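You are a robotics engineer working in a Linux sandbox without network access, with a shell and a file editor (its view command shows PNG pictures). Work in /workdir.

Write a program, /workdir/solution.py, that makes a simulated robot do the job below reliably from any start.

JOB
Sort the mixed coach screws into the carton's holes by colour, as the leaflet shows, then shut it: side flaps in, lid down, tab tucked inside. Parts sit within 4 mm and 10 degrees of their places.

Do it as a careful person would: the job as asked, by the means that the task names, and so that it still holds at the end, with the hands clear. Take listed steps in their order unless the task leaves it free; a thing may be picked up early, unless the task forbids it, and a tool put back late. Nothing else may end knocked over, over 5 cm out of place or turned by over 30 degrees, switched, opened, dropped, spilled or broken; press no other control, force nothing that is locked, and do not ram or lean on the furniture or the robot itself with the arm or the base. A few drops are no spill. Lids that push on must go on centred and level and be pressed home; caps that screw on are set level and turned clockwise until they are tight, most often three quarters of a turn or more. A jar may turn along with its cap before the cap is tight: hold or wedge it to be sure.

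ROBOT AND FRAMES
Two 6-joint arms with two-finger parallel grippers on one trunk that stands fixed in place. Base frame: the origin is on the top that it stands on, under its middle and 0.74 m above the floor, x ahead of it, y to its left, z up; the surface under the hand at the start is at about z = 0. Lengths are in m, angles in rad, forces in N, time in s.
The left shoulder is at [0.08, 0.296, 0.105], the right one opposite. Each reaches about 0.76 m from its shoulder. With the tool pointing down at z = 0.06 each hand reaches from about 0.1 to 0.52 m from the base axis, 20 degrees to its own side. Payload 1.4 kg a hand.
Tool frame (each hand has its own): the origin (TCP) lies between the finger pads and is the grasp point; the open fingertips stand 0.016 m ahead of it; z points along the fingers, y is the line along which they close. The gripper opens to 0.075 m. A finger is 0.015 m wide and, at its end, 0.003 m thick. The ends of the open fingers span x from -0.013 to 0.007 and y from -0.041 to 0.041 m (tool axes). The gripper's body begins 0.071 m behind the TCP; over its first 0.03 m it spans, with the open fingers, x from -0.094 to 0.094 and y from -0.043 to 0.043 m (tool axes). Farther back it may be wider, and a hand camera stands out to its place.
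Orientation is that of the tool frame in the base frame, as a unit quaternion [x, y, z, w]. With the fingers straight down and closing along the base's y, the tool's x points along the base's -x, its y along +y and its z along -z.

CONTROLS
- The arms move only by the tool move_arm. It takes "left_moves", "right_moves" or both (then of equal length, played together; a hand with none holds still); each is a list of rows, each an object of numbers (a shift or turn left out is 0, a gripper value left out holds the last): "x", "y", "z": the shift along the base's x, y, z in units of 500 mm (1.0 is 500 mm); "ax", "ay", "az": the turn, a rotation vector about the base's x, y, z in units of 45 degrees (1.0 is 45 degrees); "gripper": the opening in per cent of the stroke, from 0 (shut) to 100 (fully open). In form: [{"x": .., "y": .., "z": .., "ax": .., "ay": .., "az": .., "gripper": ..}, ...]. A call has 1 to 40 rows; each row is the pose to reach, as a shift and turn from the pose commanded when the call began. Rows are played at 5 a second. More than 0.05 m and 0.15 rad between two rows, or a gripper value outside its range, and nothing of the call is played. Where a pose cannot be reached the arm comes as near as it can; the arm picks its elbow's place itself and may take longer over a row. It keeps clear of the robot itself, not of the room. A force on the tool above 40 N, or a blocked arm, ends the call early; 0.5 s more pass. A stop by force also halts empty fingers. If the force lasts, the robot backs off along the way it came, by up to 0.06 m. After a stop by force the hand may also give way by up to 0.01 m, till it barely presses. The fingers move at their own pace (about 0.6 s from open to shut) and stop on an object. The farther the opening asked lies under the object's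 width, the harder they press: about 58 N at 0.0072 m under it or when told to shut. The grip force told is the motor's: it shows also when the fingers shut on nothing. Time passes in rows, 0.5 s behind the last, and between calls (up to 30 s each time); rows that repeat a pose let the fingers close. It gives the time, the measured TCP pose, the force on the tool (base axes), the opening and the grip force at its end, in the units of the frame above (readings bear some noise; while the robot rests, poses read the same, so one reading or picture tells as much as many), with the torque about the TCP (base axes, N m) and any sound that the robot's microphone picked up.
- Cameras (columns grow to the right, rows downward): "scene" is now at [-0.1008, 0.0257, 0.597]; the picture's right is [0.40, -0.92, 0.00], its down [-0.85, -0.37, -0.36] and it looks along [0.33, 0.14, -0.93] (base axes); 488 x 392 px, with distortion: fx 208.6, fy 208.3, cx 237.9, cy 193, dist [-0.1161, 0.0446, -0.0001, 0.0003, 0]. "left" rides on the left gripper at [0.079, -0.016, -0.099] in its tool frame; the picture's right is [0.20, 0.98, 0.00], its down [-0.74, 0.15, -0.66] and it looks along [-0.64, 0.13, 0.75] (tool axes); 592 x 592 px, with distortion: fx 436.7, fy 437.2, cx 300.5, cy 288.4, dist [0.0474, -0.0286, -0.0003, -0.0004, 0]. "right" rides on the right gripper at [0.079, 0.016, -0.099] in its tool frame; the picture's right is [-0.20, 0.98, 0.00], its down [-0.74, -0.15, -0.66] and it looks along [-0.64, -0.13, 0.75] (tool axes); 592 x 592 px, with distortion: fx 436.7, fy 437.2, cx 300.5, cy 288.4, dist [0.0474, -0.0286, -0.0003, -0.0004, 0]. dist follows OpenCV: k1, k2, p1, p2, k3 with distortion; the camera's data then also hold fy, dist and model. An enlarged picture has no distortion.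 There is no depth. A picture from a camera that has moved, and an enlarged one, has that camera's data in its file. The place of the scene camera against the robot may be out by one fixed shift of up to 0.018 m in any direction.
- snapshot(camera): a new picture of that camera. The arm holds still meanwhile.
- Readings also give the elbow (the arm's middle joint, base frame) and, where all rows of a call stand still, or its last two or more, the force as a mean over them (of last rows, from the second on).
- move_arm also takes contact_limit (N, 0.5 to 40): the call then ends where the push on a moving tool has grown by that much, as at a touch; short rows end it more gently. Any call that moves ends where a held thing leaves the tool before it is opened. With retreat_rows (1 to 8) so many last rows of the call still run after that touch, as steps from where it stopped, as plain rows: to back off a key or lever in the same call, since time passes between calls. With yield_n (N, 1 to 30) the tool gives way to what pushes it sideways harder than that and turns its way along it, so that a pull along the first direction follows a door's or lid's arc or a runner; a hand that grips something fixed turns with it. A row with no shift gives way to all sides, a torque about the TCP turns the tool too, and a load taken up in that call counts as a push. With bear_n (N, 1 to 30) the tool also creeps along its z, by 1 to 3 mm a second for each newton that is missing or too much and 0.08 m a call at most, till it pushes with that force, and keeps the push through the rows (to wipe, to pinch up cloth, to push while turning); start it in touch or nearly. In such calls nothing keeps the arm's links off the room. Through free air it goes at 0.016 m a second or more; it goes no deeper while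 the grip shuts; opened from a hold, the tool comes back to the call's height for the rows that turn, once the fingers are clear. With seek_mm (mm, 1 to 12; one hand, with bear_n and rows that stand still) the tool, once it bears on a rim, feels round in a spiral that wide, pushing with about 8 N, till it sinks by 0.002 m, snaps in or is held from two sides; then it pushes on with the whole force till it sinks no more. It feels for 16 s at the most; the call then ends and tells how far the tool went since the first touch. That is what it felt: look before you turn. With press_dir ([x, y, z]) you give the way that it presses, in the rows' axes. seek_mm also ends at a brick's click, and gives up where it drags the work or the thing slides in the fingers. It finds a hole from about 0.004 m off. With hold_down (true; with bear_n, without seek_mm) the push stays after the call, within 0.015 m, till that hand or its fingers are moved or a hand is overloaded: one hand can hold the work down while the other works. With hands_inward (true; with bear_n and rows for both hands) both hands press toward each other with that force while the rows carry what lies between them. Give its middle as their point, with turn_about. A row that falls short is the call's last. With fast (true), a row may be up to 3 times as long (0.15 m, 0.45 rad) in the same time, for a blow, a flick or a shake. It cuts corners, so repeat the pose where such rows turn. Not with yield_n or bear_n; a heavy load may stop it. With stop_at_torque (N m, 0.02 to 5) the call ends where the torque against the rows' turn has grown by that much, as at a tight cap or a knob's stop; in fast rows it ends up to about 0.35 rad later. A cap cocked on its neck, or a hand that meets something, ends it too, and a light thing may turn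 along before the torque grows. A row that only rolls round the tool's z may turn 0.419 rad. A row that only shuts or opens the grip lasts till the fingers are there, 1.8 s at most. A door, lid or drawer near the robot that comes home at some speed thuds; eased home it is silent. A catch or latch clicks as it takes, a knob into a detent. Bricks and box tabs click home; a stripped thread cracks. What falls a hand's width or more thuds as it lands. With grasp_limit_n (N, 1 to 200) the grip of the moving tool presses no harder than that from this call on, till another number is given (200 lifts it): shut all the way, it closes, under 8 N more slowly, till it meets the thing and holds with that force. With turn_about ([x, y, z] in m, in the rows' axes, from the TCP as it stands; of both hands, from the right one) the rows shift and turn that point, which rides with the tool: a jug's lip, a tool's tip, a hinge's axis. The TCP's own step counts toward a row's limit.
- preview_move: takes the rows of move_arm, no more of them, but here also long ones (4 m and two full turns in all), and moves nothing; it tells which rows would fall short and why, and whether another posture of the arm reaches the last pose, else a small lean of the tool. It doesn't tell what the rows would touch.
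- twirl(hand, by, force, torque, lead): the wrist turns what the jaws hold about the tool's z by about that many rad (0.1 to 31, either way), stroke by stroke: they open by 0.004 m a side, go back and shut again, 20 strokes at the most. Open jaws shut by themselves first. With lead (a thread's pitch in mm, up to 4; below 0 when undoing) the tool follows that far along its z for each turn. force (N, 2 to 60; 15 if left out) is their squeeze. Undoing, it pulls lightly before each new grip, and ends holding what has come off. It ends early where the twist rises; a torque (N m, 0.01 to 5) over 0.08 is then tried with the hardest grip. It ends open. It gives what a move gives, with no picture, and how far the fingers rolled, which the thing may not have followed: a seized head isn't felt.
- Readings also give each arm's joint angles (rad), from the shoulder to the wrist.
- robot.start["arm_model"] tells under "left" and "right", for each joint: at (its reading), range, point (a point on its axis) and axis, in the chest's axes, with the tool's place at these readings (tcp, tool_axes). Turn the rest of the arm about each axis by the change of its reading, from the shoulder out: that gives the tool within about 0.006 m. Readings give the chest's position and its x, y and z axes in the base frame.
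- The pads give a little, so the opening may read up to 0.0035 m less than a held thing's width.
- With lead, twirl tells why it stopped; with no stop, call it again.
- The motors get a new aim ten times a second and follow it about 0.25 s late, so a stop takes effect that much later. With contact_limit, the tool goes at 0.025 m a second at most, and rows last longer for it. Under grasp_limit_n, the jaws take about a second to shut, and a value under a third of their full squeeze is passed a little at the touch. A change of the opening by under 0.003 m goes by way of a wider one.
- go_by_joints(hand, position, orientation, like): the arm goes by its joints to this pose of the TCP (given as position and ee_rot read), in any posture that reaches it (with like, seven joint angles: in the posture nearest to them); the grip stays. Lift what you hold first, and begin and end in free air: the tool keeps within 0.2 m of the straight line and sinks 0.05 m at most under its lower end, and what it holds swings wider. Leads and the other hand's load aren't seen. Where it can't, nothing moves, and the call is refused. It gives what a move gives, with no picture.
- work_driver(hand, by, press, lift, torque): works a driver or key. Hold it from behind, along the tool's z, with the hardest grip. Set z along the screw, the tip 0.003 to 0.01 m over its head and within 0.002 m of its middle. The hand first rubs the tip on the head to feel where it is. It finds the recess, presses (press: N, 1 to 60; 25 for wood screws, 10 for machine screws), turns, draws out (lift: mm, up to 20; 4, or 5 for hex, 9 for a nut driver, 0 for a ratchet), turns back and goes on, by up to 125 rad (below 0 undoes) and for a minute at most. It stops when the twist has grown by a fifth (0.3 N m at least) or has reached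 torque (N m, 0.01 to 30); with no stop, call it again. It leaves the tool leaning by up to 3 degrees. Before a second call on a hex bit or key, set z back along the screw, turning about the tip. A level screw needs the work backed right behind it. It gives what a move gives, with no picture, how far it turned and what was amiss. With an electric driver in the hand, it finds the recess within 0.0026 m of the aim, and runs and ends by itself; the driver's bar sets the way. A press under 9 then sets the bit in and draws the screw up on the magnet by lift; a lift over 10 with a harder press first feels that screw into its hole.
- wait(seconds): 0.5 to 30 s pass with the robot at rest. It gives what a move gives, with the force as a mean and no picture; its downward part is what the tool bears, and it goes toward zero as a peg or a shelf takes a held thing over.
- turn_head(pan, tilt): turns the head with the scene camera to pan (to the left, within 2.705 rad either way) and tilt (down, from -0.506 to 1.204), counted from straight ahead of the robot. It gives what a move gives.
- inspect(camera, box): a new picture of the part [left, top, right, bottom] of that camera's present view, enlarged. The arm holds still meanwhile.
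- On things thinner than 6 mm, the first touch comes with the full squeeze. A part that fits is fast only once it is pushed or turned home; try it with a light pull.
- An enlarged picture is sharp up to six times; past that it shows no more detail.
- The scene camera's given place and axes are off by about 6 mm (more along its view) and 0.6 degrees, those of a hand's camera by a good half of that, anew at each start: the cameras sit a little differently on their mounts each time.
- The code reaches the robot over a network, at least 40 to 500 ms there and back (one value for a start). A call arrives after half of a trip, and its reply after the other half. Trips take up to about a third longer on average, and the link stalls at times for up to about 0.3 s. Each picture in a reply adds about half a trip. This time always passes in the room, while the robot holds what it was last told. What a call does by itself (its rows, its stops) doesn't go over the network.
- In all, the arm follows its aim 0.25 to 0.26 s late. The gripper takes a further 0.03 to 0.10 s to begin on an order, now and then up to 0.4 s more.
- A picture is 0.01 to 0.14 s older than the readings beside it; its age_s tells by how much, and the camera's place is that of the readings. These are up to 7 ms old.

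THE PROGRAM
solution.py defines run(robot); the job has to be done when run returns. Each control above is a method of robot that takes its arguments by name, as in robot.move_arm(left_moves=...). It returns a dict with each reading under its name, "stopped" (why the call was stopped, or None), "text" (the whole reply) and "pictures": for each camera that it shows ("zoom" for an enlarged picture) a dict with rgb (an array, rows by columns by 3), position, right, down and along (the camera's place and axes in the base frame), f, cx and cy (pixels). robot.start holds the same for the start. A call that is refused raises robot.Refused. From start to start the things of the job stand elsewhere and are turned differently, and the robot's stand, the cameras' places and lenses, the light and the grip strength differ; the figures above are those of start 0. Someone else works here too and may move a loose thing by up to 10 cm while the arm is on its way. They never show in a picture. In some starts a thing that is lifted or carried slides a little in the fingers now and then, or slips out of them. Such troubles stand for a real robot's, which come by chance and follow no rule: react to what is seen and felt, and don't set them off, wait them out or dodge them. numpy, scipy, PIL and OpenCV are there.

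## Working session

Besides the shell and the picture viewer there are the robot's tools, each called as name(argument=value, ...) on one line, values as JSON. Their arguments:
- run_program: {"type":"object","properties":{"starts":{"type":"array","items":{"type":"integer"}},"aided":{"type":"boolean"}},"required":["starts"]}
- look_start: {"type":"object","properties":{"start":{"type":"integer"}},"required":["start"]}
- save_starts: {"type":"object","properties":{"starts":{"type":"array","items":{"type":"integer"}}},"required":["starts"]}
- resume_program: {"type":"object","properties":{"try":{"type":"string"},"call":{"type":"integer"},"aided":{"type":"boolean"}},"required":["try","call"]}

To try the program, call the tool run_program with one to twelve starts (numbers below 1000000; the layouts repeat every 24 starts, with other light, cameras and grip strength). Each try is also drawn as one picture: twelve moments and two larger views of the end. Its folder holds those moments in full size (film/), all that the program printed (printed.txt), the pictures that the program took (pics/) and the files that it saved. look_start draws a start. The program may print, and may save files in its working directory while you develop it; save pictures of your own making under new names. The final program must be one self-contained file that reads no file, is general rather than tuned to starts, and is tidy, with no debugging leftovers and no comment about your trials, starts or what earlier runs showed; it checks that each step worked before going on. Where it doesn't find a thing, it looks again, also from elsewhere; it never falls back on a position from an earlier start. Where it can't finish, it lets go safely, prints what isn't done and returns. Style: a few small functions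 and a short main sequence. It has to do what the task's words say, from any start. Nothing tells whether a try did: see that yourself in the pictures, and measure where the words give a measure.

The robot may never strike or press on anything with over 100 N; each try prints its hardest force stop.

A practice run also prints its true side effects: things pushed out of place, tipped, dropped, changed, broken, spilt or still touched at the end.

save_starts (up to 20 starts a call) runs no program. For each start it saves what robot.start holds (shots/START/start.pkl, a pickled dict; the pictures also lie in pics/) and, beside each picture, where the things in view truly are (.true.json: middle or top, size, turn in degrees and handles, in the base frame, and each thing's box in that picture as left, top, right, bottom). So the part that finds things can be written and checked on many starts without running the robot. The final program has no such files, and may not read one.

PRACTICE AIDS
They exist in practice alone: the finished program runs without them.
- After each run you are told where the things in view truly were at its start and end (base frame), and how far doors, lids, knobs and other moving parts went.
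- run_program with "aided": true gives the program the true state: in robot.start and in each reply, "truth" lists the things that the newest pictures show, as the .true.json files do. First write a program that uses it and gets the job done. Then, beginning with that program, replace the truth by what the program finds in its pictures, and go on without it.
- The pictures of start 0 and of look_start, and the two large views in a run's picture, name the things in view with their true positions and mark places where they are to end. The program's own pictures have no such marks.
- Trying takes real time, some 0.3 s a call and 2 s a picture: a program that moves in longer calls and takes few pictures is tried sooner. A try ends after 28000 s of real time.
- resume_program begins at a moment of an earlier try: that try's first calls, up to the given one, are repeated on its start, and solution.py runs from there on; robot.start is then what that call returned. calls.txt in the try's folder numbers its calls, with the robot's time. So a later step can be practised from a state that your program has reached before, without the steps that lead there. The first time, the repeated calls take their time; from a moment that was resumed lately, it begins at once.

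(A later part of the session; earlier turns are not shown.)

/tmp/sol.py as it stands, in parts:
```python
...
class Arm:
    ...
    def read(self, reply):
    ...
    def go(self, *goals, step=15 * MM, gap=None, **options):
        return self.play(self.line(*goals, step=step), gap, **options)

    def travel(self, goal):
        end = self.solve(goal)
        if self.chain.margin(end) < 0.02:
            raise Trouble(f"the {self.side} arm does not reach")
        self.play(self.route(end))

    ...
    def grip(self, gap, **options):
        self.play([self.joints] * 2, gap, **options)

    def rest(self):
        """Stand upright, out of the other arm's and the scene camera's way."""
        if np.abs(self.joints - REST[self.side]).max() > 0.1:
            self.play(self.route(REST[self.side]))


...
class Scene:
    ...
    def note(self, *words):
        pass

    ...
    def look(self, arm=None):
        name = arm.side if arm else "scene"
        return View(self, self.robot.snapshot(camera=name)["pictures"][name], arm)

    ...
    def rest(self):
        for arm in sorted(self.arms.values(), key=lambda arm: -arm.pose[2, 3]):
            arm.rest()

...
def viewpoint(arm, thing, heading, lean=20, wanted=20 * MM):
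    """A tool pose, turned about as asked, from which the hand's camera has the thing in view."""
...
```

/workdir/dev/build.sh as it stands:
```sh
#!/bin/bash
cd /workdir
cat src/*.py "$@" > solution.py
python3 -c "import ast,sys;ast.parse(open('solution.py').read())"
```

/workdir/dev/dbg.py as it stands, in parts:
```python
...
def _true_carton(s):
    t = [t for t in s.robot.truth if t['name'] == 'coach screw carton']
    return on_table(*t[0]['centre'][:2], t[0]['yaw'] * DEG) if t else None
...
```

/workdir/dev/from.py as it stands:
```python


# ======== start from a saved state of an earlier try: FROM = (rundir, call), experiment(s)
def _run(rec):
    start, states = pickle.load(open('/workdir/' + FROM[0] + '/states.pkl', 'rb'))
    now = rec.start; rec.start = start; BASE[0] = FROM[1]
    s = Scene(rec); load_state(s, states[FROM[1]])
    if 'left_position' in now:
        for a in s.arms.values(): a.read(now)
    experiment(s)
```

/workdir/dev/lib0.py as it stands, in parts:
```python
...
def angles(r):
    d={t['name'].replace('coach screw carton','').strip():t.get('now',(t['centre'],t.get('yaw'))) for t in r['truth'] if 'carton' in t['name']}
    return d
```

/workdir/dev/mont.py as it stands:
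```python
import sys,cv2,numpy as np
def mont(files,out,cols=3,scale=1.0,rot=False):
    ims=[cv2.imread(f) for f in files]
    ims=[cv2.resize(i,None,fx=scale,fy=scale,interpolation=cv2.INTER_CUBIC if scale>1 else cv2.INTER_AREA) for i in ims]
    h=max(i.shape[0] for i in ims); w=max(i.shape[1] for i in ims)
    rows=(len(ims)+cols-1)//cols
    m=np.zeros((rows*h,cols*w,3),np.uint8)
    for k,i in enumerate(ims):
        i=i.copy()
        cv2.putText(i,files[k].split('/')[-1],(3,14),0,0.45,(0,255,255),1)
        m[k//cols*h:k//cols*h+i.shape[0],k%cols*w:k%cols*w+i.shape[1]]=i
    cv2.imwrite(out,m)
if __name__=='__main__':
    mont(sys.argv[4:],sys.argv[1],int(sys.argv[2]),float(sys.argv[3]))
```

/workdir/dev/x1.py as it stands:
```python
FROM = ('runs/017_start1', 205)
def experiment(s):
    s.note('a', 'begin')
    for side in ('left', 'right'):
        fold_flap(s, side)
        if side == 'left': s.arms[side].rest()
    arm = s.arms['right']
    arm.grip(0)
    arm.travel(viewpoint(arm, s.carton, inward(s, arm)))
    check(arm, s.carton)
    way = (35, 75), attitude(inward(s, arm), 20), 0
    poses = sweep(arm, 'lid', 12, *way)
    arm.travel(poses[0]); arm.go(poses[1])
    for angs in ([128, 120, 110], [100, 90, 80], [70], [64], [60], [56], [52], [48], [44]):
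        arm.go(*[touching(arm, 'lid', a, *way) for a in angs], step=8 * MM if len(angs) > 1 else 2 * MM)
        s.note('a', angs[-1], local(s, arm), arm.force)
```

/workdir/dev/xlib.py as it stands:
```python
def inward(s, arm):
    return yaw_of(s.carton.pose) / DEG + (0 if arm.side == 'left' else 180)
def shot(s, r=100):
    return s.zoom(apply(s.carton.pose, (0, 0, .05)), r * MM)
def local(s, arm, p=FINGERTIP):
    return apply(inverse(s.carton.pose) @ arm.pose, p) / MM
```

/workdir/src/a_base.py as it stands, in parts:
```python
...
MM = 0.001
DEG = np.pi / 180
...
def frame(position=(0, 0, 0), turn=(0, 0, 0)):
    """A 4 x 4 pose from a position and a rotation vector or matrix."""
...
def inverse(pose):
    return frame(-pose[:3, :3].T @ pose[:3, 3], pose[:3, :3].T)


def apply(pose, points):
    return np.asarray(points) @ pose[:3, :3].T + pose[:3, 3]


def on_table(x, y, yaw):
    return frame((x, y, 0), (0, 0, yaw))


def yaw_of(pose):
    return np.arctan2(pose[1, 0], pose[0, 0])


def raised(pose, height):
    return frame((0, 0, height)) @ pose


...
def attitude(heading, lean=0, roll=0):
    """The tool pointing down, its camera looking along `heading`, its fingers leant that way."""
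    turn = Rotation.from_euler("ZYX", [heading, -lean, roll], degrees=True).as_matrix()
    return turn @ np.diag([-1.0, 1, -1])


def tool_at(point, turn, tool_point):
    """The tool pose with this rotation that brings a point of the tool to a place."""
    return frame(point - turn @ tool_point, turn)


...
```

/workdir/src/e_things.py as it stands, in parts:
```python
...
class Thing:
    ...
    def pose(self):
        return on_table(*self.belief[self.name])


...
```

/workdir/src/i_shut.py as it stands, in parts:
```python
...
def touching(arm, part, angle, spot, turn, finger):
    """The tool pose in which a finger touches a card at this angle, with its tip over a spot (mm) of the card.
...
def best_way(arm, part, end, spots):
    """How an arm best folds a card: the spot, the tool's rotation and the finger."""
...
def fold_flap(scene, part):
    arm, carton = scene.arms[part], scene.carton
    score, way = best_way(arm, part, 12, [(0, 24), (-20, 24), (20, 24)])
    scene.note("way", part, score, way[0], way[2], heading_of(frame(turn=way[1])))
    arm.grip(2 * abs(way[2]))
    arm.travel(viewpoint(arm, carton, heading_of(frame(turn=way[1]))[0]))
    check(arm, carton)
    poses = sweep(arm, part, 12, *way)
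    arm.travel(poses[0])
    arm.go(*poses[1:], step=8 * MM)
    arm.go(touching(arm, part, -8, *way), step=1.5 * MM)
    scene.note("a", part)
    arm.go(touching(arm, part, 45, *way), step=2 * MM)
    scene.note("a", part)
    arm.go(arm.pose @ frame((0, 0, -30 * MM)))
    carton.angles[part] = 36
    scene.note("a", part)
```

```bash
cd /workdir; R=$(ls -d runs/* | tail -1); cat $R/notes.txt | cut -c1-220
```

```text
#205 t0 a begin C[132  13] -71.0 R 138.1 tab 36.0
#205 t0 way left 1 [0 24] -0.035 [-157 15]
#209 t341 locate left carton 94 1 0.811 prior err [-5.51  0.36] -0.2
   TEXT heard: thud
#212 t349 a left C[132  13] -71.0 L -0.0 R 138.1 lid 129.3 tab 36.0
#213 t352 a left C[132  13] -71.0 L 18.3 R 138.1 lid 129.4 tab 36.0
#214 t353 a left C[132  13] -71.0 L 38.5 R 138.1 lid 129.4 tab 36.0
#216 t360 way right 1 [0 24] -0.035 [22.7 15]
#219 t366 locate right carton 93 0.989 0.815 prior err [-6.53 -0.63] -0.2
   TEXT heard: thud
#222 t374 a right C[132  13] -71.0 L 39.4 R -0.0 lid 129.5 tab 36.0
#223 t377 a right C[132  13] -71.0 L 39.5 R 20.1 lid 129.5 tab 36.0
#224 t378 a right C[132  13] -71.0 L 39.5 R 39.5 lid 129.6 tab 36.0
#227 t383 locate right carton 60 0.923 0.695 prior err [-6.02 -0.43] -0.2
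#230 t389 a 110 [-36.43  82.14 119.31] [0.7 1.7 0. ] C[132  13] -71.0 L 39.5 R 39.6 lid 110.2 tab 29.3
#231 t391 a 80 [-34.28  34.61 133.38] [ 0.3  0.1 -1.2] C[132  13] -71.0 L 39.5 R 39.6 lid 78.7 tab 29.4
#232 t393 a 70 [-35.06  23.19 130.08] [0.7 0.7 0.7] C[132  13] -71.0 L 39.6 R 39.7 lid 69.7 tab 29.5
#233 t394 a 64 [-35.4   15.8  126.38] [-0.3 -0.7 -0.7] C[132  13] -71.0 L 39.6 R 39.6 lid 63.4 tab 29.5
#234 t396 a 60 [-35.61  14.52 126.44] [1.1 0.8 0.6] C[131  13] -71.0 L 39.3 R 39.3 lid 63.2 tab 29.6
#235 t397 a 56 [-36.36   6.64 123.82] [-0.1  2.1  2.4] C[124  13] -67.0 L 38.7 R 38.7 lid 62.7 tab 29.6
#236 t399 a 52 [-36.42   2.8  120.13] [0.7 1.5 0.6] C[120  12] -65.0 L 38.0 R 38.0 lid 62.4 tab 29.7
#237 t400 a 48 [-35.71  -3.17 115.49] [0.3 0.4 1.4] C[114  10] -61.0 L 37.3 R 37.3 lid 62.0 tab 29.7
#238 t402 a 44 [-34.89  -7.62 111.  ] [0.7 1.3 1.4] C[109   9] -59.0 L 36.7 R 36.7 lid 61.7 tab 29.8
real 101 s cpu 6
```

```bash
cd /workdir; cat > dev/x2.py <<'E'
FROM = ('runs/022_start1', 212)
def experiment(s):
    arm = s.arms['left']; part = 'left'
    score, way = best_way(arm, part, 12, [(0, 24)])
    for hold in (0, 0, 0, 5, 15, 30):
        arm.go(*[touching(arm, part, a, *way) for a in (10, -8)], step=3 * MM)
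        if hold: s.robot.wait(seconds=hold)
        s.note('a', 'held', hold)
        arm.go(*[touching(arm, part, a, *way) for a in (15, 30, 45, 60)], step=3 * MM)
        s.note('a', 'free')
E
dev/build.sh dev/dbg.py dev/from.py dev/xlib.py dev/x2.py
```

```text
(no output)
```

resume_program(try="runs/022_start1", call=212, aided=true)

```text
start 1: the program ran to its end; ended at 431 s after 15 calls; force stops 0; side effects: none; picture: runs/023_start1/film.png
truly, at the start (base frame, m): coach screw carton middle [0.131, 0.016, 0.028], turned -71.0 degrees; yellow coach screw middle [0.171, 0.312, 0.029], turned -53.0 degrees; yellow coach screw middle [0.241, 0.303, 0.029], turned -53.0 degrees; yellow coach screw middle [0.189, -0.247, 0.029], turned -78.0 degrees; yellow coach screw middle [0.227, -0.188, 0.029], turned -78.0 degrees; black coach screw middle [0.202, 0.272, 0.029], turned -53.0 degrees; black coach screw middle [0.238, -0.237, 0.029], turned -78.0 degrees; zinc coach screw middle [0.211, 0.342, 0.029], turned -53.0 degrees; zinc coach screw middle [0.178, -0.199, 0.029], turned -78.0 degrees; leaflet middle [0.428, 0.382, 0.133], turned -88.0 degrees; screw block middle [0.206, 0.307, 0.014], turned -53.0 degrees; screw block middle [0.208, -0.218, 0.014], turned -78.0 degrees; coach screw carton tab middle [0.222, 0.047, 0.132], turned to 36.0 degrees (shut 5.0, open 100.0); coach screw carton lid middle [0.199, 0.039, 0.092], turned to 128.0 degrees (shut 0.0, open 200.0); left coach screw carton flap middle [0.102, 0.097, 0.069], turned to 132.0 degrees (shut 0.0, open 200.0); right coach screw carton flap middle [0.159, -0.067, 0.068], turned to 138.0 degrees (shut 0.0, open 200.0)
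truly, at the end (base frame, m): coach screw carton middle [0.132, 0.013, 0.028], turned -71.0 degrees; yellow coach screw middle [0.108, 0.023, 0.027], turned -71.0 degrees; zinc coach screw middle [0.129, -0.043, 0.027], turned 169.0 degrees; zinc coach screw middle [0.168, -0.029, 0.027], turned -11.0 degrees; coach screw carton lid middle [0.202, 0.037, 0.09], turned to 131.0 degrees (shut 0.0, open 200.0); right coach screw carton flap middle [0.16, -0.07, 0.068], turned to 138.5 degrees (shut 0.0, open 200.0); screw block middle [0.206, 0.307, 0.014], turned -53.0 degrees; screw block middle [0.207, -0.218, 0.014], turned -78.0 degrees; leaflet middle [0.428, 0.382, 0.133], turned -88.0 degrees
truly, parts that move: coach screw carton tab turns from 5 (shut) to 100 (open) degrees: 36 at the start, 35.9 to 36 on the way, 35.9 at the end; coach screw carton lid turns from 0 (shut) to 200 (open) degrees: 128 at the start, 128 to 131 on the way, 131 at the end; left coach screw carton flap turns from 0 (shut) to 200 (open) degrees: 132 at the start, -0 to 132.1 on the way, 33.8 at the end; right coach screw carton flap turns from 0 (shut) to 200 (open) degrees: 138 at the start, 138 to 138.5 on the way, 138.5 at the end
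```

```bash
cd /workdir; R=$(ls -d runs/* | tail -1); cat $R/notes.txt | cut -c1-220
```

```text
#213 t351 a held 0 C[132  13] -71.0 L -0.0 R 138.1 lid 129.4 tab 36.0
#214 t354 a free C[132  13] -71.0 L 27.2 R 138.1 lid 129.4 tab 36.0
   TEXT heard: thud
#215 t356 a held 0 C[132  13] -71.0 L -0.0 R 138.1 lid 129.5 tab 36.0
#216 t358 a free C[132  13] -71.0 L 35.3 R 138.1 lid 129.5 tab 36.0
   TEXT heard: thud
#217 t361 a held 0 C[132  13] -71.0 L -0.0 R 138.1 lid 129.6 tab 36.0
#218 t364 a free C[132  13] -71.0 L 34.8 R 138.2 lid 129.6 tab 36.0
   TEXT heard: thud
#220 t372 a held 5 C[132  13] -71.0 L -0.0 R 138.2 lid 129.8 tab 36.0
#221 t374 a free C[132  13] -71.0 L 33.9 R 138.2 lid 129.8 tab 36.0
   TEXT heard: thud
#223 t392 a held 15 C[132  13] -71.0 L -0.0 R 138.3 lid 130.2 tab 36.0
#224 t395 a free C[132  13] -71.0 L 33.8 R 138.3 lid 130.2 tab 36.0
   TEXT heard: thud
#226 t428 a held 30 C[132  13] -71.0 L -0.0 R 138.4 lid 130.9 tab 35.9
#227 t431 a free C[132  13] -71.0 L 33.8 R 138.5 lid 131.0 tab 35.9
real 124 s cpu 2
```

```bash
cd /workdir; python3 - <<'E'
s=open('src/i_shut.py').read()
s=s.replace("""    scene.note("a", part)
    arm.go(touching(arm, part, 45, *way), step=2 * MM)
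    scene.note("a", part)
    arm.go(arm.pose @ frame((0, 0, -30 * MM)))
    carton.angles[part] = 36
""","""    scene.robot.wait(seconds=5)
    scene.note("a", part)
    arm.go(arm.pose @ frame((0, 0, -45 * MM)), step=8 * MM)
    carton.angles[part] = 35
""")
open('src/i_shut.py','w').write(s)
s=open('dev/x1.py').read()
s=s[:s.index("    for angs in")].replace("(35, 75)","(0, 78)")+"""    arm.go(*[touching(arm, 'lid', a, *way) for a in np.linspace(128, 63, 8)], step=8 * MM)
    s.note('a', 63, local(s, arm), arm.force)
    top = touching(arm, 'lid', 60, *way)
    for d in range(0, 44, 4):
        arm.go(raised(top, -d * MM), step=2 * MM)
        s.note('a', d, local(s, arm), arm.force)
"""
open('dev/x1.py','w').write(s)
E
dev/build.sh dev/dbg.py dev/from.py dev/xlib.py dev/x1.py
```

```text
(no output)
```

resume_program(try="runs/017_start1", call=205, aided=true)

```text
start 1: the program ran to its end; ended at 413 s after 36 calls; force stops 0; side effects: sc carton lid is still touched; picture: runs/024_start1/film.png
truly, at the start (base frame, m): coach screw carton middle [0.131, 0.016, 0.028], turned -71.0 degrees; yellow coach screw middle [0.171, 0.312, 0.029], turned -53.0 degrees; yellow coach screw middle [0.241, 0.303, 0.029], turned -53.0 degrees; yellow coach screw middle [0.189, -0.247, 0.029], turned -78.0 degrees; yellow coach screw middle [0.227, -0.188, 0.029], turned -78.0 degrees; black coach screw middle [0.202, 0.272, 0.029], turned -53.0 degrees; black coach screw middle [0.238, -0.237, 0.029], turned -78.0 degrees; zinc coach screw middle [0.211, 0.342, 0.029], turned -53.0 degrees; zinc coach screw middle [0.178, -0.199, 0.029], turned -78.0 degrees; leaflet middle [0.428, 0.382, 0.133], turned -88.0 degrees; screw block middle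 [0.206, 0.307, 0.014], turned -53.0 degrees; screw block middle [0.208, -0.218, 0.014], turned -78.0 degrees; coach screw carton tab middle [0.222, 0.047, 0.132], turned to 36.0 degrees (shut 5.0, open 100.0); coach screw carton lid middle [0.199, 0.039, 0.092], turned to 128.0 degrees (shut 0.0, open 200.0); left coach screw carton flap middle [0.102, 0.097, 0.069], turned to 132.0 degrees (shut 0.0, open 200.0); right coach screw carton flap middle [0.159, -0.067, 0.068], turned to 138.0 degrees (shut 0.0, open 200.0)
truly, at the end (base frame, m): coach screw carton middle [0.12, 0.008, 0.028], turned -75.0 degrees; yellow coach screw middle [0.087, 0.052, 0.027], turned 165.0 degrees; yellow coach screw middle [0.126, 0.063, 0.027], turned 166.0 degrees; yellow coach screw middle [0.097, 0.02, 0.027], turned -74.0 degrees; yellow coach screw middle [0.134, 0.03, 0.027], turned -15.0 degrees; black coach screw middle [0.144, -0.003, 0.027], turned 165.0 degrees; black coach screw middle [0.105, -0.013, 0.027], turned -15.0 degrees; zinc coach screw middle [0.114, -0.047, 0.027], turned 165.0 degrees; zinc coach screw middle [0.153, -0.035, 0.027], turned -15.0 degrees; coach screw carton lid middle [0.133, 0.012, 0.087], turned to 41.6 degrees (shut 0.0, open 200.0); coach screw carton tab middle [0.095, 0.001, 0.114], turned to 35.1 degrees (shut 5.0, open 100.0); right coach screw carton flap middle [0.136, -0.049, 0.061], turned to 17.4 degrees (shut 0.0, open 200.0); left coach screw carton flap middle [0.105, 0.065, 0.061], turned to 17.4 degrees (shut 0.0, open 200.0); screw block middle [0.207, -0.218, 0.014], turned -78.0 degrees; leaflet middle [0.428, 0.382, 0.133], turned -88.0 degrees; screw block middle [0.206, 0.307, 0.014], turned -53.0 degrees
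truly, parts that move: coach screw carton tab turns from 5 (shut) to 100 (open) degrees: 36 at the start, 35.1 to 36 on the way, 35.1 at the end; coach screw carton lid turns from 0 (shut) to 200 (open) degrees: 128 at the start, 41.5 to 129.7 on the way, 41.6 at the end; left coach screw carton flap turns from 0 (shut) to 200 (open) degrees: 132 at the start, -0 to 132.1 on the way, 17.4 at the end; right coach screw carton flap turns from 0 (shut) to 200 (open) degrees: 138 at the start, -0 to 138.1 on the way, 17.4 at the end
```

```bash
cd /workdir; R=$(ls -d runs/* | tail -1); cat $R/notes.txt | cut -c1-220
```

```text
#205 t0 a begin C[132  13] -71.0 R 138.1 tab 36.0
#205 t0 way left 1 [0 24] -0.035 [-157 15]
#209 t341 locate left carton 94 1 0.813 prior err [-5.51  0.36] -0.2
   TEXT heard: thud
#213 t355 a left C[132  13] -71.0 L -0.0 R 138.1 lid 129.5 tab 36.0
#214 t357 a left C[132  13] -71.0 L 35.1 R 138.1 lid 129.5 tab 36.0
#216 t364 way right 1 [0 24] -0.035 [22.7 15]
#219 t371 locate right carton 94 1 0.814 prior err [-6.59 -0.63] -0.3
   TEXT heard: thud
#223 t384 a right C[132  13] -71.0 L 35.2 R -0.0 lid 129.7 tab 36.0
#224 t386 a right C[132  13] -71.0 L 35.3 R 35.2 lid 129.7 tab 36.0
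#227 t391 locate right carton 62 0.954 1.21 prior err [-6.22 -0.31] -0.2
#230 t400 a 63 [  0.35  13.04 125.43] [ 0.9  0.4 -0.5] C[132  13] -71.0 L 35.3 R 35.2 lid 61.1 tab 35.1
#231 t401 a 0 [ -0.6   11.3  127.48] [0.6 0.4 0. ] C[132  13] -71.0 L 35.1 R 35.1 lid 60.7 tab 35.1
#232 t402 a 4 [ -1.32  11.06 126.07] [ 0.3 -0.1  0.1] C[132  13] -71.0 L 34.5 R 34.5 lid 60.4 tab 35.1
#233 t404 a 8 [ -2.52  11.67 122.07] [ 1.9 -0.1  0.2] C[132  13] -71.0 L 33.4 R 33.4 lid 59.5 tab 35.1
#234 t405 a 12 [ -0.36   8.93 115.59] [0.9 1.3 1.3] C[127  11] -73.0 L 32.2 R 32.2 lid 58.7 tab 35.1
#235 t406 a 16 [  0.32   9.01 111.8 ] [0.8 0.9 0.6] C[126  10] -73.0 L 31.1 R 31.1 lid 57.8 tab 35.1
#236 t408 a 20 [  1.65   8.23 103.63] [ 0.4 -1.  -0.6] C[120   8] -75.0 L 30.0 R 30.0 lid 57.0 tab 35.1
#237 t408 a 24 [  0.33   8.1  102.3 ] [0.6 1.1 0.4] C[120   8] -75.0 L 29.7 R 29.7 lid 56.7 tab 35.1
#238 t409 a 28 [ 1.1   6.74 98.53] [2.2 1.4 0.4] C[120   8] -75.0 L 25.1 R 25.1 lid 52.4 tab 35.1
#239 t411 a 32 [ 0.51  4.9  94.5 ] [-0.2 -0.7  0.5] C[120   8] -75.0 L 21.2 R 21.2 lid 47.5 tab 35.1
#240 t412 a 36 [ 0.24  7.45 91.6 ] [0.1 0.2 0.9] C[120   8] -75.0 L 20.2 R 20.2 lid 46.1 tab 35.1
#241 t413 a 40 [-0.29  8.   86.38] [ 0.1 -1.  -0.6] C[120   8] -75.0 L 17.4 R 17.4 lid 41.5 tab 35.1
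real 106 s cpu 7
```

```bash
cd /workdir
cat >> dev/xlib.py <<'E'
def on_tab(arm, lid, tab, *way):
    c = arm.scene.carton; keep = dict(c.angles); c.angles['lid'] = lid
    p = touching(arm, 'tab', tab, *way); c.angles = keep
    return p
E
cat > dev/x2.py <<'E'
FROM = ('runs/024_start1', 227)
def experiment(s):
    arm = s.arms['right']
    way = (0, 4), attitude(inward(s, arm), 20), 0
    poses = [on_tab(arm, a, 36, *way) for a in np.linspace(137, 62, 10)]
    arm.travel(raised(poses[0], 30 * MM)); arm.go(poses[0])
    for k in (3, 6, 9):
        arm.go(*poses[k - 2:k + 1], step=8 * MM)
        s.note('a', k, local(s, arm), arm.force)
    for a, d in ((60, 3), (59, 6), (58, 6), (56, 6), (54, 5), (51, 4), (48, 2), (45, 0)):
        arm.go(raised(on_tab(arm, a, 36, *way), -d * MM), step=2 * MM)
        s.note('a', a, d, local(s, arm), arm.force)
    way = (35, 72), way[1], 0
    for a in (42, 35, 28, 22, 17, 14):
        arm.go(touching(arm, 'lid', a, *way), step=4 * MM)
        s.note('a', a, local(s, arm), arm.force)
    s.carton.angles.update(lid=14, left=4, right=4)
    shot(s)
E
dev/build.sh dev/dbg.py dev/from.py dev/xlib.py dev/x2.py
```

```text
(no output)
```

resume_program(try="runs/024_start1", call=227, aided=true)

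```text
start 1: the program ran to its end; ended at 418 s after 20 calls; force stops 0; side effects: none; picture: runs/025_start1/film.png
truly, at the start (base frame, m): coach screw carton middle [0.131, 0.016, 0.028], turned -71.0 degrees; yellow coach screw middle [0.171, 0.312, 0.029], turned -53.0 degrees; yellow coach screw middle [0.241, 0.303, 0.029], turned -53.0 degrees; yellow coach screw middle [0.189, -0.247, 0.029], turned -78.0 degrees; yellow coach screw middle [0.227, -0.188, 0.029], turned -78.0 degrees; black coach screw middle [0.202, 0.272, 0.029], turned -53.0 degrees; black coach screw middle [0.238, -0.237, 0.029], turned -78.0 degrees; zinc coach screw middle [0.211, 0.342, 0.029], turned -53.0 degrees; zinc coach screw middle [0.178, -0.199, 0.029], turned -78.0 degrees; leaflet middle [0.428, 0.382, 0.133], turned -88.0 degrees; screw block middle [0.206, 0.307, 0.014], turned -53.0 degrees; screw block middle [0.208, -0.218, 0.014], turned -78.0 degrees; coach screw carton tab middle [0.222, 0.047, 0.132], turned to 36.0 degrees (shut 5.0, open 100.0); coach screw carton lid middle [0.199, 0.039, 0.092], turned to 128.0 degrees (shut 0.0, open 200.0); left coach screw carton flap middle [0.102, 0.097, 0.069], turned to 132.0 degrees (shut 0.0, open 200.0); right coach screw carton flap middle [0.159, -0.067, 0.068], turned to 138.0 degrees (shut 0.0, open 200.0)
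truly, at the end (base frame, m): coach screw carton middle [0.132, 0.013, 0.028], turned -71.0 degrees; yellow coach screw middle [0.097, 0.055, 0.027], turned 169.0 degrees; yellow coach screw middle [0.134, 0.068, 0.027], turned 169.0 degrees; yellow coach screw middle [0.108, 0.023, 0.027], turned -71.0 degrees; yellow coach screw middle [0.145, 0.036, 0.027], turned -11.0 degrees; black coach screw middle [0.156, 0.003, 0.027], turned 169.0 degrees; black coach screw middle [0.118, -0.009, 0.027], turned -11.0 degrees; zinc coach screw middle [0.129, -0.042, 0.027], turned 169.0 degrees; zinc coach screw middle [0.168, -0.029, 0.027], turned -11.0 degrees; left coach screw carton flap middle [0.112, 0.071, 0.066], turned to 34.7 degrees (shut 0.0, open 200.0); coach screw carton lid middle [0.168, 0.026, 0.1], turned to 79.8 degrees (shut 0.0, open 200.0); coach screw carton tab middle [0.155, 0.021, 0.146], turned to 40.2 degrees (shut 5.0, open 100.0); right coach screw carton flap middle [0.151, -0.045, 0.066], turned to 34.8 degrees (shut 0.0, open 200.0); screw block middle [0.207, -0.218, 0.014], turned -78.0 degrees; screw block middle [0.206, 0.307, 0.014], turned -53.0 degrees; leaflet middle [0.428, 0.382, 0.133], turned -88.0 degrees
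truly, parts that move: coach screw carton tab turns from 5 (shut) to 100 (open) degrees: 36 at the start, -11.8 to 46.9 on the way, 40.2 at the end; coach screw carton lid turns from 0 (shut) to 200 (open) degrees: 128 at the start, 60.6 to 129.7 on the way, 79.8 at the end; left coach screw carton flap turns from 0 (shut) to 200 (open) degrees: 132 at the start, -0 to 132.1 on the way, 34.7 at the end; right coach screw carton flap turns from 0 (shut) to 200 (open) degrees: 138 at the start, -0 to 138.1 on the way, 34.8 at the end
```

```bash
cd /workdir; R=$(ls -d runs/* | tail -1); cat $R/notes.txt | cut -c1-220; python3 dev/mont.py dev/v.png 1 2 $(ls $R/pics/*zoom.png | tail -1)
```

```text
#230 t396 a 3 [  0.96  81.12 145.36] [1.1 0.5 0.9] C[132  13] -71.0 L 35.3 R 35.2 lid 116.1 tab 31.1
#231 t398 a 6 [  1.28  37.19 149.36] [0.8 1.  0.2] C[132  13] -71.0 L 35.3 R 35.2 lid 86.3 tab 28.6
#232 t400 a 9 [  0.24   0.09 137.38] [0.8 0.6 0.7] C[132  13] -71.0 L 35.4 R 35.2 lid 62.1 tab 27.6
#233 t401 a 60 3 [  0.06  -2.6  135.38] [0.4 0.3 0.4] C[132  13] -71.0 L 34.9 R 34.9 lid 60.6 tab 16.4
   TEXT heard: thud
#234 t403 a 59 6 [ -0.08  -4.09 129.98] [ 0.5 -0.9  2. ] C[132  13] -71.0 L 34.2 R 34.2 lid 61.1 tab -11.8
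   TEXT heard: thud
#235 t404 a 58 6 [  1.28  -5.67 125.25] [ 0.1  0.5 -0.6] C[132  13] -71.0 L 34.7 R 34.8 lid 79.8 tab 46.9
#236 t405 a 56 6 [ -0.64  -6.12 125.13] [-0.2  1.   0.6] C[132  13] -71.0 L 34.7 R 34.8 lid 79.8 tab 40.2
#237 t406 a 54 5 [ -0.35 -11.49 124.33] [0.9 1.4 1.3] C[132  13] -71.0 L 34.7 R 34.8 lid 79.8 tab 40.2
#238 t407 a 51 4 [ -0.39 -14.28 123.91] [0.  0.2 0.7] C[132  13] -71.0 L 34.7 R 34.8 lid 79.8 tab 40.2
#239 t408 a 48 2 [ -0.15 -17.46 122.  ] [-0.6 -0.2  0.9] C[132  13] -71.0 L 34.7 R 34.8 lid 79.8 tab 40.2
#240 t409 a 45 0 [  0.47 -21.21 120.88] [-0.2 -2.4 -0.3] C[132  13] -71.0 L 34.7 R 34.8 lid 79.8 tab 40.2
#241 t412 a 42 [-33.37  -8.95 108.1 ] [-1.  -1.8 -1. ] C[132  13] -71.0 L 34.7 R 34.8 lid 79.8 tab 40.2
#242 t413 a 35 [-36.73 -10.87 101.92] [0.3 0.7 1. ] C[132  13] -71.0 L 34.7 R 34.8 lid 79.8 tab 40.2
#243 t414 a 28 [-35.   -18.41  92.51] [ 0.4  0.7 -0.3] C[132  13] -71.0 L 34.7 R 34.8 lid 79.8 tab 40.2
#244 t415 a 22 [-34.44 -20.06  85.8 ] [0.6 0.5 0.2] C[132  13] -71.0 L 34.7 R 34.8 lid 79.8 tab 40.2
#245 t416 a 17 [-35.35 -23.32  81.48] [ 0.   1.  -0.6] C[132  13] -71.0 L 34.7 R 34.8 lid 79.8 tab 40.2
#246 t417 a 14 [-35.51 -24.28  79.07] [-0.4  1.   1.1] C[132  13] -71.0 L 34.7 R 34.8 lid 79.8 tab 40.2
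real 39 s cpu 1
```

```bash
cd /workdir
cat >> dev/xlib.py <<'E'
def sync(s, old):
    new = _true_carton(s); old = on_table(old[0] * MM, old[1] * MM, old[2] * DEG)
    p = s.carton.pose @ inverse(old) @ new
    s.belief.mean[s.belief.slots['carton']] = (*p[:2, 3], yaw_of(p))
def hand_at(s, arm, Y, z, finger, roll, X=0, lean=25):
    """the fingertip's lowest corner (inner face) at Y, z; finger>0: front finger"""
    sign = 1 if arm.side == 'right' else -1
    turn = frame(turn=s.carton.pose[:3, 0] * roll * DEG)[:3, :3] @ attitude(inward(s, arm), lean)
    return tool_at(apply(s.carton.pose, np.array([X, Y, z]) * MM), turn, np.array([6, sign * finger, 16]) * MM)
def tips(s, arm):
    sign = 1 if arm.side == 'right' else -1
    return [local(s, arm, np.array([6 * MM, k * sign * arm.gap / 2, 16 * MM]))[1:] for k in (1, -1)]
E
cat > dev/x2.py <<'E'
FROM = ('runs/024_start1', 241)
def experiment(s):
    arm = s.arms['right']
    arm.grip(0); sync(s, (132, 13, -71))
    way = (0, 65), attitude(inward(s, arm), 20), 0
    for a in (35, 25, 15):
        arm.go(touching(arm, 'lid', a, *way), step=4 * MM)
        s.note('a', a, local(s, arm), arm.force)
    s.robot.wait(seconds=5)
    arm.go(raised(arm.pose, 55 * MM), step=5 * MM)
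    s.carton.angles.update(lid=40, left=16, right=16)
    s.note('a', 'free')
    arm.travel(viewpoint(arm, s.carton, inward(s, arm))); s.look(arm)
    arm.travel(viewpoint(arm, s.carton, inward(s, arm) - 45)); s.look(arm)
    arm.rest(); shot(s)
    s.note('a', 'free')
    arm.grip(50 * MM)
    arm.travel(hand_at(s, arm, -20, 135, -25, 15))
    s.note('a', tips(s, arm))
    for Y, z in ((-15, 115), (-15, 100), (-15, 88)):
        arm.go(hand_at(s, arm, Y, z, -25, 15), step=5 * MM)
        s.note('a', tips(s, arm))
    s.look(arm)
    for g in (40, 32, 26, 20, 15, 10):
        arm.go(hand_at(s, arm, -15, 88, -g / 2, 15), step=1.5 * MM, gap=g * MM)
        s.note('a', g, tips(s, arm))
    s.look(arm)
    s.robot.wait(seconds=5)
    arm.go(hand_at(s, arm, -15, 88, -25, 15), step=5 * MM, gap=50 * MM)
    s.note('a', tips(s, arm))
    s.robot.wait(seconds=3)
    s.note('a', tips(s, arm))
E
dev/build.sh dev/dbg.py dev/from.py dev/xlib.py dev/x2.py
```

```text
(no output)
```

resume_program(try="runs/024_start1", call=241, aided=true)

```text
start 1: the program ran to its end; ended at 437 s after 13 calls; force stops 0; side effects: none; picture: runs/026_start1/film.png
truly, at the start (base frame, m): coach screw carton middle [0.131, 0.016, 0.028], turned -71.0 degrees; yellow coach screw middle [0.171, 0.312, 0.029], turned -53.0 degrees; yellow coach screw middle [0.241, 0.303, 0.029], turned -53.0 degrees; yellow coach screw middle [0.189, -0.247, 0.029], turned -78.0 degrees; yellow coach screw middle [0.227, -0.188, 0.029], turned -78.0 degrees; black coach screw middle [0.202, 0.272, 0.029], turned -53.0 degrees; black coach screw middle [0.238, -0.237, 0.029], turned -78.0 degrees; zinc coach screw middle [0.211, 0.342, 0.029], turned -53.0 degrees; zinc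 coach screw middle [0.178, -0.199, 0.029], turned -78.0 degrees; leaflet middle [0.428, 0.382, 0.133], turned -88.0 degrees; screw block middle [0.206, 0.307, 0.014], turned -53.0 degrees; screw block middle [0.208, -0.218, 0.014], turned -78.0 degrees; coach screw carton tab middle [0.222, 0.047, 0.132], turned to 36.0 degrees (shut 5.0, open 100.0); coach screw carton lid middle [0.199, 0.039, 0.092], turned to 128.0 degrees (shut 0.0, open 200.0); left coach screw carton flap middle [0.102, 0.097, 0.069], turned to 132.0 degrees (shut 0.0, open 200.0); right coach screw carton flap middle [0.159, -0.067, 0.068], turned to 138.0 degrees (shut 0.0, open 200.0)
truly, at the end (base frame, m): coach screw carton middle [0.124, 0.01, 0.028], turned -72.0 degrees; yellow coach screw middle [0.099, 0.02, 0.027], turned -72.0 degrees; black coach screw middle [0.11, -0.013, 0.027], turned -13.0 degrees; zinc coach screw middle [0.12, -0.046, 0.027], turned 168.0 degrees; leaflet middle [0.428, 0.382, 0.133], turned -88.0 degrees; screw block middle [0.206, 0.307, 0.014], turned -53.0 degrees; screw block middle [0.207, -0.218, 0.014], turned -78.0 degrees; right coach screw carton flap middle [0.142, -0.047, 0.061], turned to 14.5 degrees (shut 0.0, open 200.0)
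truly, parts that move: coach screw carton tab turns from 5 (shut) to 100 (open) degrees: 36 at the start, 33.3 to 36 on the way, 33.6 at the end; coach screw carton lid turns from 0 (shut) to 200 (open) degrees: 128 at the start, 13.9 to 129.7 on the way, 36 at the end; left coach screw carton flap turns from 0 (shut) to 200 (open) degrees: 132 at the start, 6.1 to 132 on the way, 14.5 at the end; right coach screw carton flap turns from 0 (shut) to 200 (open) degrees: 138 at the start, 6.1 to 138 on the way, 14.5 at the end
~~~~~~~^^^^^^^^^^^^^^^^^^^^^^^^^^^^^^^^^^^^
  File "solution.py", line 404, in travel
    self.play(self.route(end))
              ~~~~~~~~~~^^^^^
  File "solution.py", line 372, in route
    raise Trouble(f"the {self.side} arm finds no free way")
<run_path>.Trouble: the right arm finds no free way
```

```bash
cd /workdir; R=$(ls -d runs/* | tail -1); cat $R/notes.txt | cut -c1-220; python3 dev/mont.py dev/v.png 3 0.8 $(ls $R/pics/*.png | tail -5)
```

```text
#243 t416 a 35 [-0.58 -4.81 95.31] [ 1.   0.3 -0.1] C[124  10] -72.0 L 12.8 R 12.8 lid 32.1 tab 33.5
#244 t417 a 25 [  0.81 -12.9   86.27] [ 0.6  0.3 -0.1] C[124  10] -72.0 L 8.7 R 8.7 lid 21.8 tab 33.5
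#245 t419 a 15 [ -0.5  -18.53  78.61] [0.3 0.4 0. ] C[124  10] -72.0 L 6.1 R 6.1 lid 14.0 tab 33.5
#247 t427 a free C[124  10] -72.0 L 14.5 R 14.5 lid 36.0 tab 33.6
#253 t436 a free C[124  10] -72.0 R 14.5
Traceback (most recent call last):
  File "solution.py", line 1110, in run
    try: _run(rec)
         ~~~~^^^^^
  File "solution.py", line 1124, in _run
    experiment(s)
    ~~~~~~~~~~^^^
  File "solution.py", line 1164, in experiment
    arm.travel(hand_at(s, arm, -20, 135, -25, 15))
    ~~~~~~~~~~^^^^^^^^^^^^^^^^^^^^^^^^^^^^^^^^^^^^
  File "solution.py", line 404, in travel
    self.play(self.route(end))
              ~~~~~~~~~~^^^^^
  File "solution.py", line 372, in route
    raise Trouble(f"the {self.side} arm finds no free way")
<run_path>.Trouble: the right arm finds no free way
real 46 s cpu 8
```

View /workdir/dev/v.png

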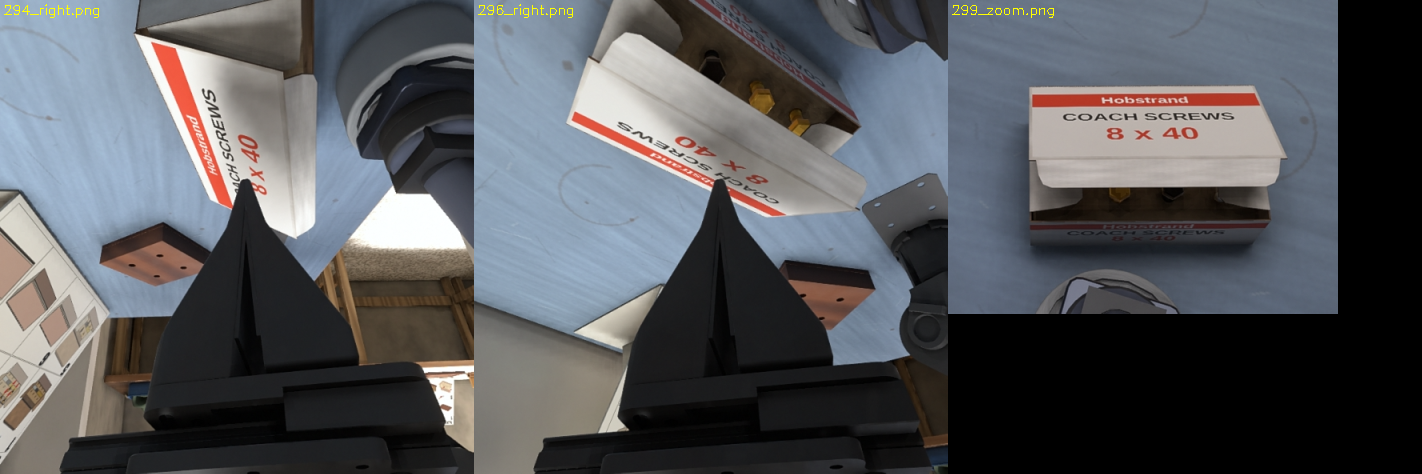

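```bash
cd /workdir; cat > dev/x2.py <<'E'
FROM = ('runs/026_start1', 253)
def experiment(s):
    arm = s.arms['right']; s.belief.mean[s.belief.slots['carton']] += (4 * MM, 2 * MM, 3 * DEG)
    arm.grip(54 * MM)
    at = lambda z, g: hand_at(s, arm, -5, z, -g / 2, 0, X=20)
    arm.travel(at(125, 54))
    s.note('a', tips(s, arm))
    for z in (100, 88, 77.5):
        arm.go(at(z, 54), step=5 * MM)
        s.note('a', tips(s, arm))
    s.look(arm)
    for g in (46, 42, 38, 34, 30, 26, 22):
        arm.go(at(77.5, g), step=1.5 * MM, gap=g * MM)
        s.note('a', g, tips(s, arm))
    s.look(arm)
    s.robot.wait(seconds=5)
    arm.go(at(77.5, 54), step=5 * MM, gap=54 * MM)
    s.note('a', tips(s, arm))
    s.robot.wait(seconds=3)
    s.note('a', tips(s, arm))
    s.look(arm)
E
dev/build.sh dev/dbg.py dev/from.py dev/xlib.py dev/x2.py
```

```text
(no output)
```

resume_program(try="runs/026_start1", call=253, aided=true)

```text
start 1: the program ran to its end; ended at 466 s after 18 calls; force stops 0; side effects: sc carton lid is still touched; picture: runs/027_start1/film.png
truly, at the start (base frame, m): coach screw carton middle [0.131, 0.016, 0.028], turned -71.0 degrees; yellow coach screw middle [0.171, 0.312, 0.029], turned -53.0 degrees; yellow coach screw middle [0.241, 0.303, 0.029], turned -53.0 degrees; yellow coach screw middle [0.189, -0.247, 0.029], turned -78.0 degrees; yellow coach screw middle [0.227, -0.188, 0.029], turned -78.0 degrees; black coach screw middle [0.202, 0.272, 0.029], turned -53.0 degrees; black coach screw middle [0.238, -0.237, 0.029], turned -78.0 degrees; zinc coach screw middle [0.211, 0.342, 0.029], turned -53.0 degrees; zinc coach screw middle [0.178, -0.199, 0.029], turned -78.0 degrees; leaflet middle [0.428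, 0.382, 0.133], turned -88.0 degrees; screw block middle [0.206, 0.307, 0.014], turned -53.0 degrees; screw block middle [0.208, -0.218, 0.014], turned -78.0 degrees; coach screw carton tab middle [0.222, 0.047, 0.132], turned to 36.0 degrees (shut 5.0, open 100.0); coach screw carton lid middle [0.199, 0.039, 0.092], turned to 128.0 degrees (shut 0.0, open 200.0); left coach screw carton flap middle [0.102, 0.097, 0.069], turned to 132.0 degrees (shut 0.0, open 200.0); right coach screw carton flap middle [0.159, -0.067, 0.068], turned to 138.0 degrees (shut 0.0, open 200.0)
truly, at the end (base frame, m): coach screw carton middle [0.124, 0.01, 0.028], turned -73.0 degrees; yellow coach screw middle [0.1, 0.02, 0.027], turned -72.0 degrees; black coach screw middle [0.11, -0.013, 0.027], turned -13.0 degrees; zinc coach screw middle [0.12, -0.046, 0.027], turned 168.0 degrees; coach screw carton tab middle [0.086, -0.002, 0.087], turned to 31.9 degrees (shut 5.0, open 100.0); coach screw carton lid middle [0.129, 0.011, 0.075], turned to 22.1 degrees (shut 0.0, open 200.0); right coach screw carton flap middle [0.141, -0.046, 0.059], turned to 8.8 degrees (shut 0.0, open 200.0); left coach screw carton flap middle [0.106, 0.065, 0.059], turned to 8.8 degrees (shut 0.0, open 200.0); screw block middle [0.207, -0.218, 0.014], turned -78.0 degrees; leaflet middle [0.428, 0.382, 0.133], turned -88.0 degrees; screw block middle [0.206, 0.307, 0.014], turned -53.0 degrees
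truly, parts that move: coach screw carton tab turns from 5 (shut) to 100 (open) degrees: 36 at the start, 31.5 to 36 on the way, 31.9 at the end; coach screw carton lid turns from 0 (shut) to 200 (open) degrees: 128 at the start, 11 to 128 on the way, 22.1 at the end; left coach screw carton flap turns from 0 (shut) to 200 (open) degrees: 132 at the start, 5.1 to 132 on the way, 8.8 at the end; right coach screw carton flap turns from 0 (shut) to 200 (open) degrees: 138 at the start, 5.1 to 138 on the way, 8.8 at the end
```

```bash
cd /workdir; R=$(ls -d runs/* | tail -1); cat $R/notes.txt | cut -c1-220; python3 dev/mont.py dev/v.png 3 0.8 $(ls $R/pics/*.png | tail -3)
```

```text
#255 t442 a [[-57.54 125.21] [ -3.45 125.42]] C[124  10] -72.0 L 14.5 R 14.5 lid 36.0 tab 33.6
#256 t444 a [[-60.56 101.13] [ -6.47 100.92]] C[124  10] -72.0 L 14.5 R 14.5 lid 36.0 tab 33.6
#257 t445 a [[-59.79  88.28] [-5.69 88.13]] C[124  10] -72.0 L 12.1 R 12.1 lid 30.6 tab 33.6
#258 t446 a [[-58.49  78.17] [-4.39 78.07]] C[124  10] -72.0 L 8.5 R 8.5 lid 21.2 tab 33.6
#260 t448 a 46 [[-52.66  74.54] [-6.96 74.54]] C[124  10] -73.0 L 6.8 R 6.8 lid 16.0 tab 33.0
#261 t449 a 42 [[-45.2   78.09] [-3.   78.07]] C[124  10] -72.0 L 5.9 R 5.9 lid 13.4 tab 31.6
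#262 t450 a 38 [[-43.46  77.66] [-5.16 77.67]] C[124  10] -72.0 L 5.2 R 5.2 lid 11.4 tab 31.5
#263 t452 a 34 [[-39.24  76.98] [-5.44 77.12]] C[124  10] -72.0 L 5.1 R 5.1 lid 11.0 tab 31.6
#264 t453 a 30 [[-34.95  76.57] [-4.95 76.78]] C[124  10] -72.0 L 5.3 R 5.3 lid 11.5 tab 31.6
#265 t454 a 26 [[-31.4   78.58] [-5.2  78.59]] C[124  10] -72.0 L 5.9 R 5.9 lid 13.4 tab 31.6
#266 t455 a 22 [[-26.91  77.31] [-4.91 77.18]] C[124  10] -72.0 L 5.9 R 5.9 lid 13.5 tab 31.6
#269 t462 a [[-57.41  78.33] [-3.31 78.27]] C[124  10] -73.0 L 8.9 R 8.9 lid 22.2 tab 31.8
#270 t466 a [[-57.41  78.33] [-3.31 78.27]] C[124  10] -73.0 L 8.8 R 8.8 lid 22.1 tab 31.9
real 54 s cpu 1
```

```bash
cd /workdir; cat > dev/x2.py <<'E'
FROM = ('runs/026_start1', 253)
def experiment(s):
    arm = s.arms['right']; s.belief.mean[s.belief.slots['carton']] += (4 * MM, 2 * MM, 3 * DEG)
    arm.grip(74 * MM)
    def to(front, rear, z, step=2):
        g = rear - front
        arm.go(hand_at(s, arm, rear, z, -g / 2, 0, X=20), step=step * MM, gap=g * MM)
        s.note('a', tips(s, arm), arm.force)
    arm.travel(hand_at(s, arm, 17, 115, -37, 0, X=20))
    to(-57, 17, 80, 5); to(-57, 17, 67)
    s.look(arm)
    to(-50, 17, 67); to(-46, 17, 68.5); to(-42, 17, 70); to(-38, 17, 71)
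    s.look(arm)
    to(-39, 17, 66); to(-39, 17, 63); to(-39, 17, 60); to(-39, 17, 57);  to(-39, 17, 53)
    s.look(arm)
    to(-50, 17, 57); to(-50, 17, 90)
    s.look(arm)
E
dev/build.sh dev/dbg.py dev/from.py dev/xlib.py dev/x2.py
```

```text
(no output)
```

resume_program(try="runs/026_start1", call=253, aided=true)

```text
start 1: the program ran to its end; ended at 464 s after 19 calls; force stops 0; side effects: none; picture: runs/028_start1/film.png
truly, at the start (base frame, m): coach screw carton middle [0.131, 0.016, 0.028], turned -71.0 degrees; yellow coach screw middle [0.171, 0.312, 0.029], turned -53.0 degrees; yellow coach screw middle [0.241, 0.303, 0.029], turned -53.0 degrees; yellow coach screw middle [0.189, -0.247, 0.029], turned -78.0 degrees; yellow coach screw middle [0.227, -0.188, 0.029], turned -78.0 degrees; black coach screw middle [0.202, 0.272, 0.029], turned -53.0 degrees; black coach screw middle [0.238, -0.237, 0.029], turned -78.0 degrees; zinc coach screw middle [0.211, 0.342, 0.029], turned -53.0 degrees; zinc coach screw middle [0.178, -0.199, 0.029], turned -78.0 degrees; leaflet middle [0.428, 0.382, 0.133], turned -88.0 degrees; screw block middle [0.206, 0.307, 0.014], turned -53.0 degrees; screw block middle [0.208, -0.218, 0.014], turned -78.0 degrees; coach screw carton tab middle [0.222, 0.047, 0.132], turned to 36.0 degrees (shut 5.0, open 100.0); coach screw carton lid middle [0.199, 0.039, 0.092], turned to 128.0 degrees (shut 0.0, open 200.0); left coach screw carton flap middle [0.102, 0.097, 0.069], turned to 132.0 degrees (shut 0.0, open 200.0); right coach screw carton flap middle [0.159, -0.067, 0.068], turned to 138.0 degrees (shut 0.0, open 200.0)
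truly, at the end (base frame, m): coach screw carton middle [0.133, 0.015, 0.028], turned -70.0 degrees; yellow coach screw middle [0.109, 0.024, 0.027], turned -71.0 degrees; black coach screw middle [0.12, -0.008, 0.027], turned -11.0 degrees; zinc coach screw middle [0.131, -0.041, 0.027], turned 169.0 degrees; coach screw carton tab middle [0.094, 0.001, 0.052], turned to 5.8 degrees (shut 5.0, open 100.0); coach screw carton lid middle [0.135, 0.015, 0.059], turned to 0.0 degrees (shut 0.0, open 200.0); right coach screw carton flap middle [0.153, -0.04, 0.057], turned to 1.5 degrees (shut 0.0, open 200.0); left coach screw carton flap middle [0.113, 0.07, 0.057], turned to 1.5 degrees (shut 0.0, open 200.0); screw block middle [0.207, -0.218, 0.014], turned -78.0 degrees; leaflet middle [0.428, 0.382, 0.133], turned -88.0 degrees; screw block middle [0.206, 0.307, 0.014], turned -53.0 degrees
truly, parts that move: coach screw carton tab turns from 5 (shut) to 100 (open) degrees: 36 at the start, -9.6 to 36 on the way, 5.8 at the end; coach screw carton lid turns from 0 (shut) to 200 (open) degrees: 128 at the start, -0 to 128 on the way, 0 at the end; left coach screw carton flap turns from 0 (shut) to 200 (open) degrees: 132 at the start, 1.5 to 132 on the way, 1.5 at the end; right coach screw carton flap turns from 0 (shut) to 200 (open) degrees: 138 at the start, 1.5 to 138 on the way, 1.5 at the end
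```

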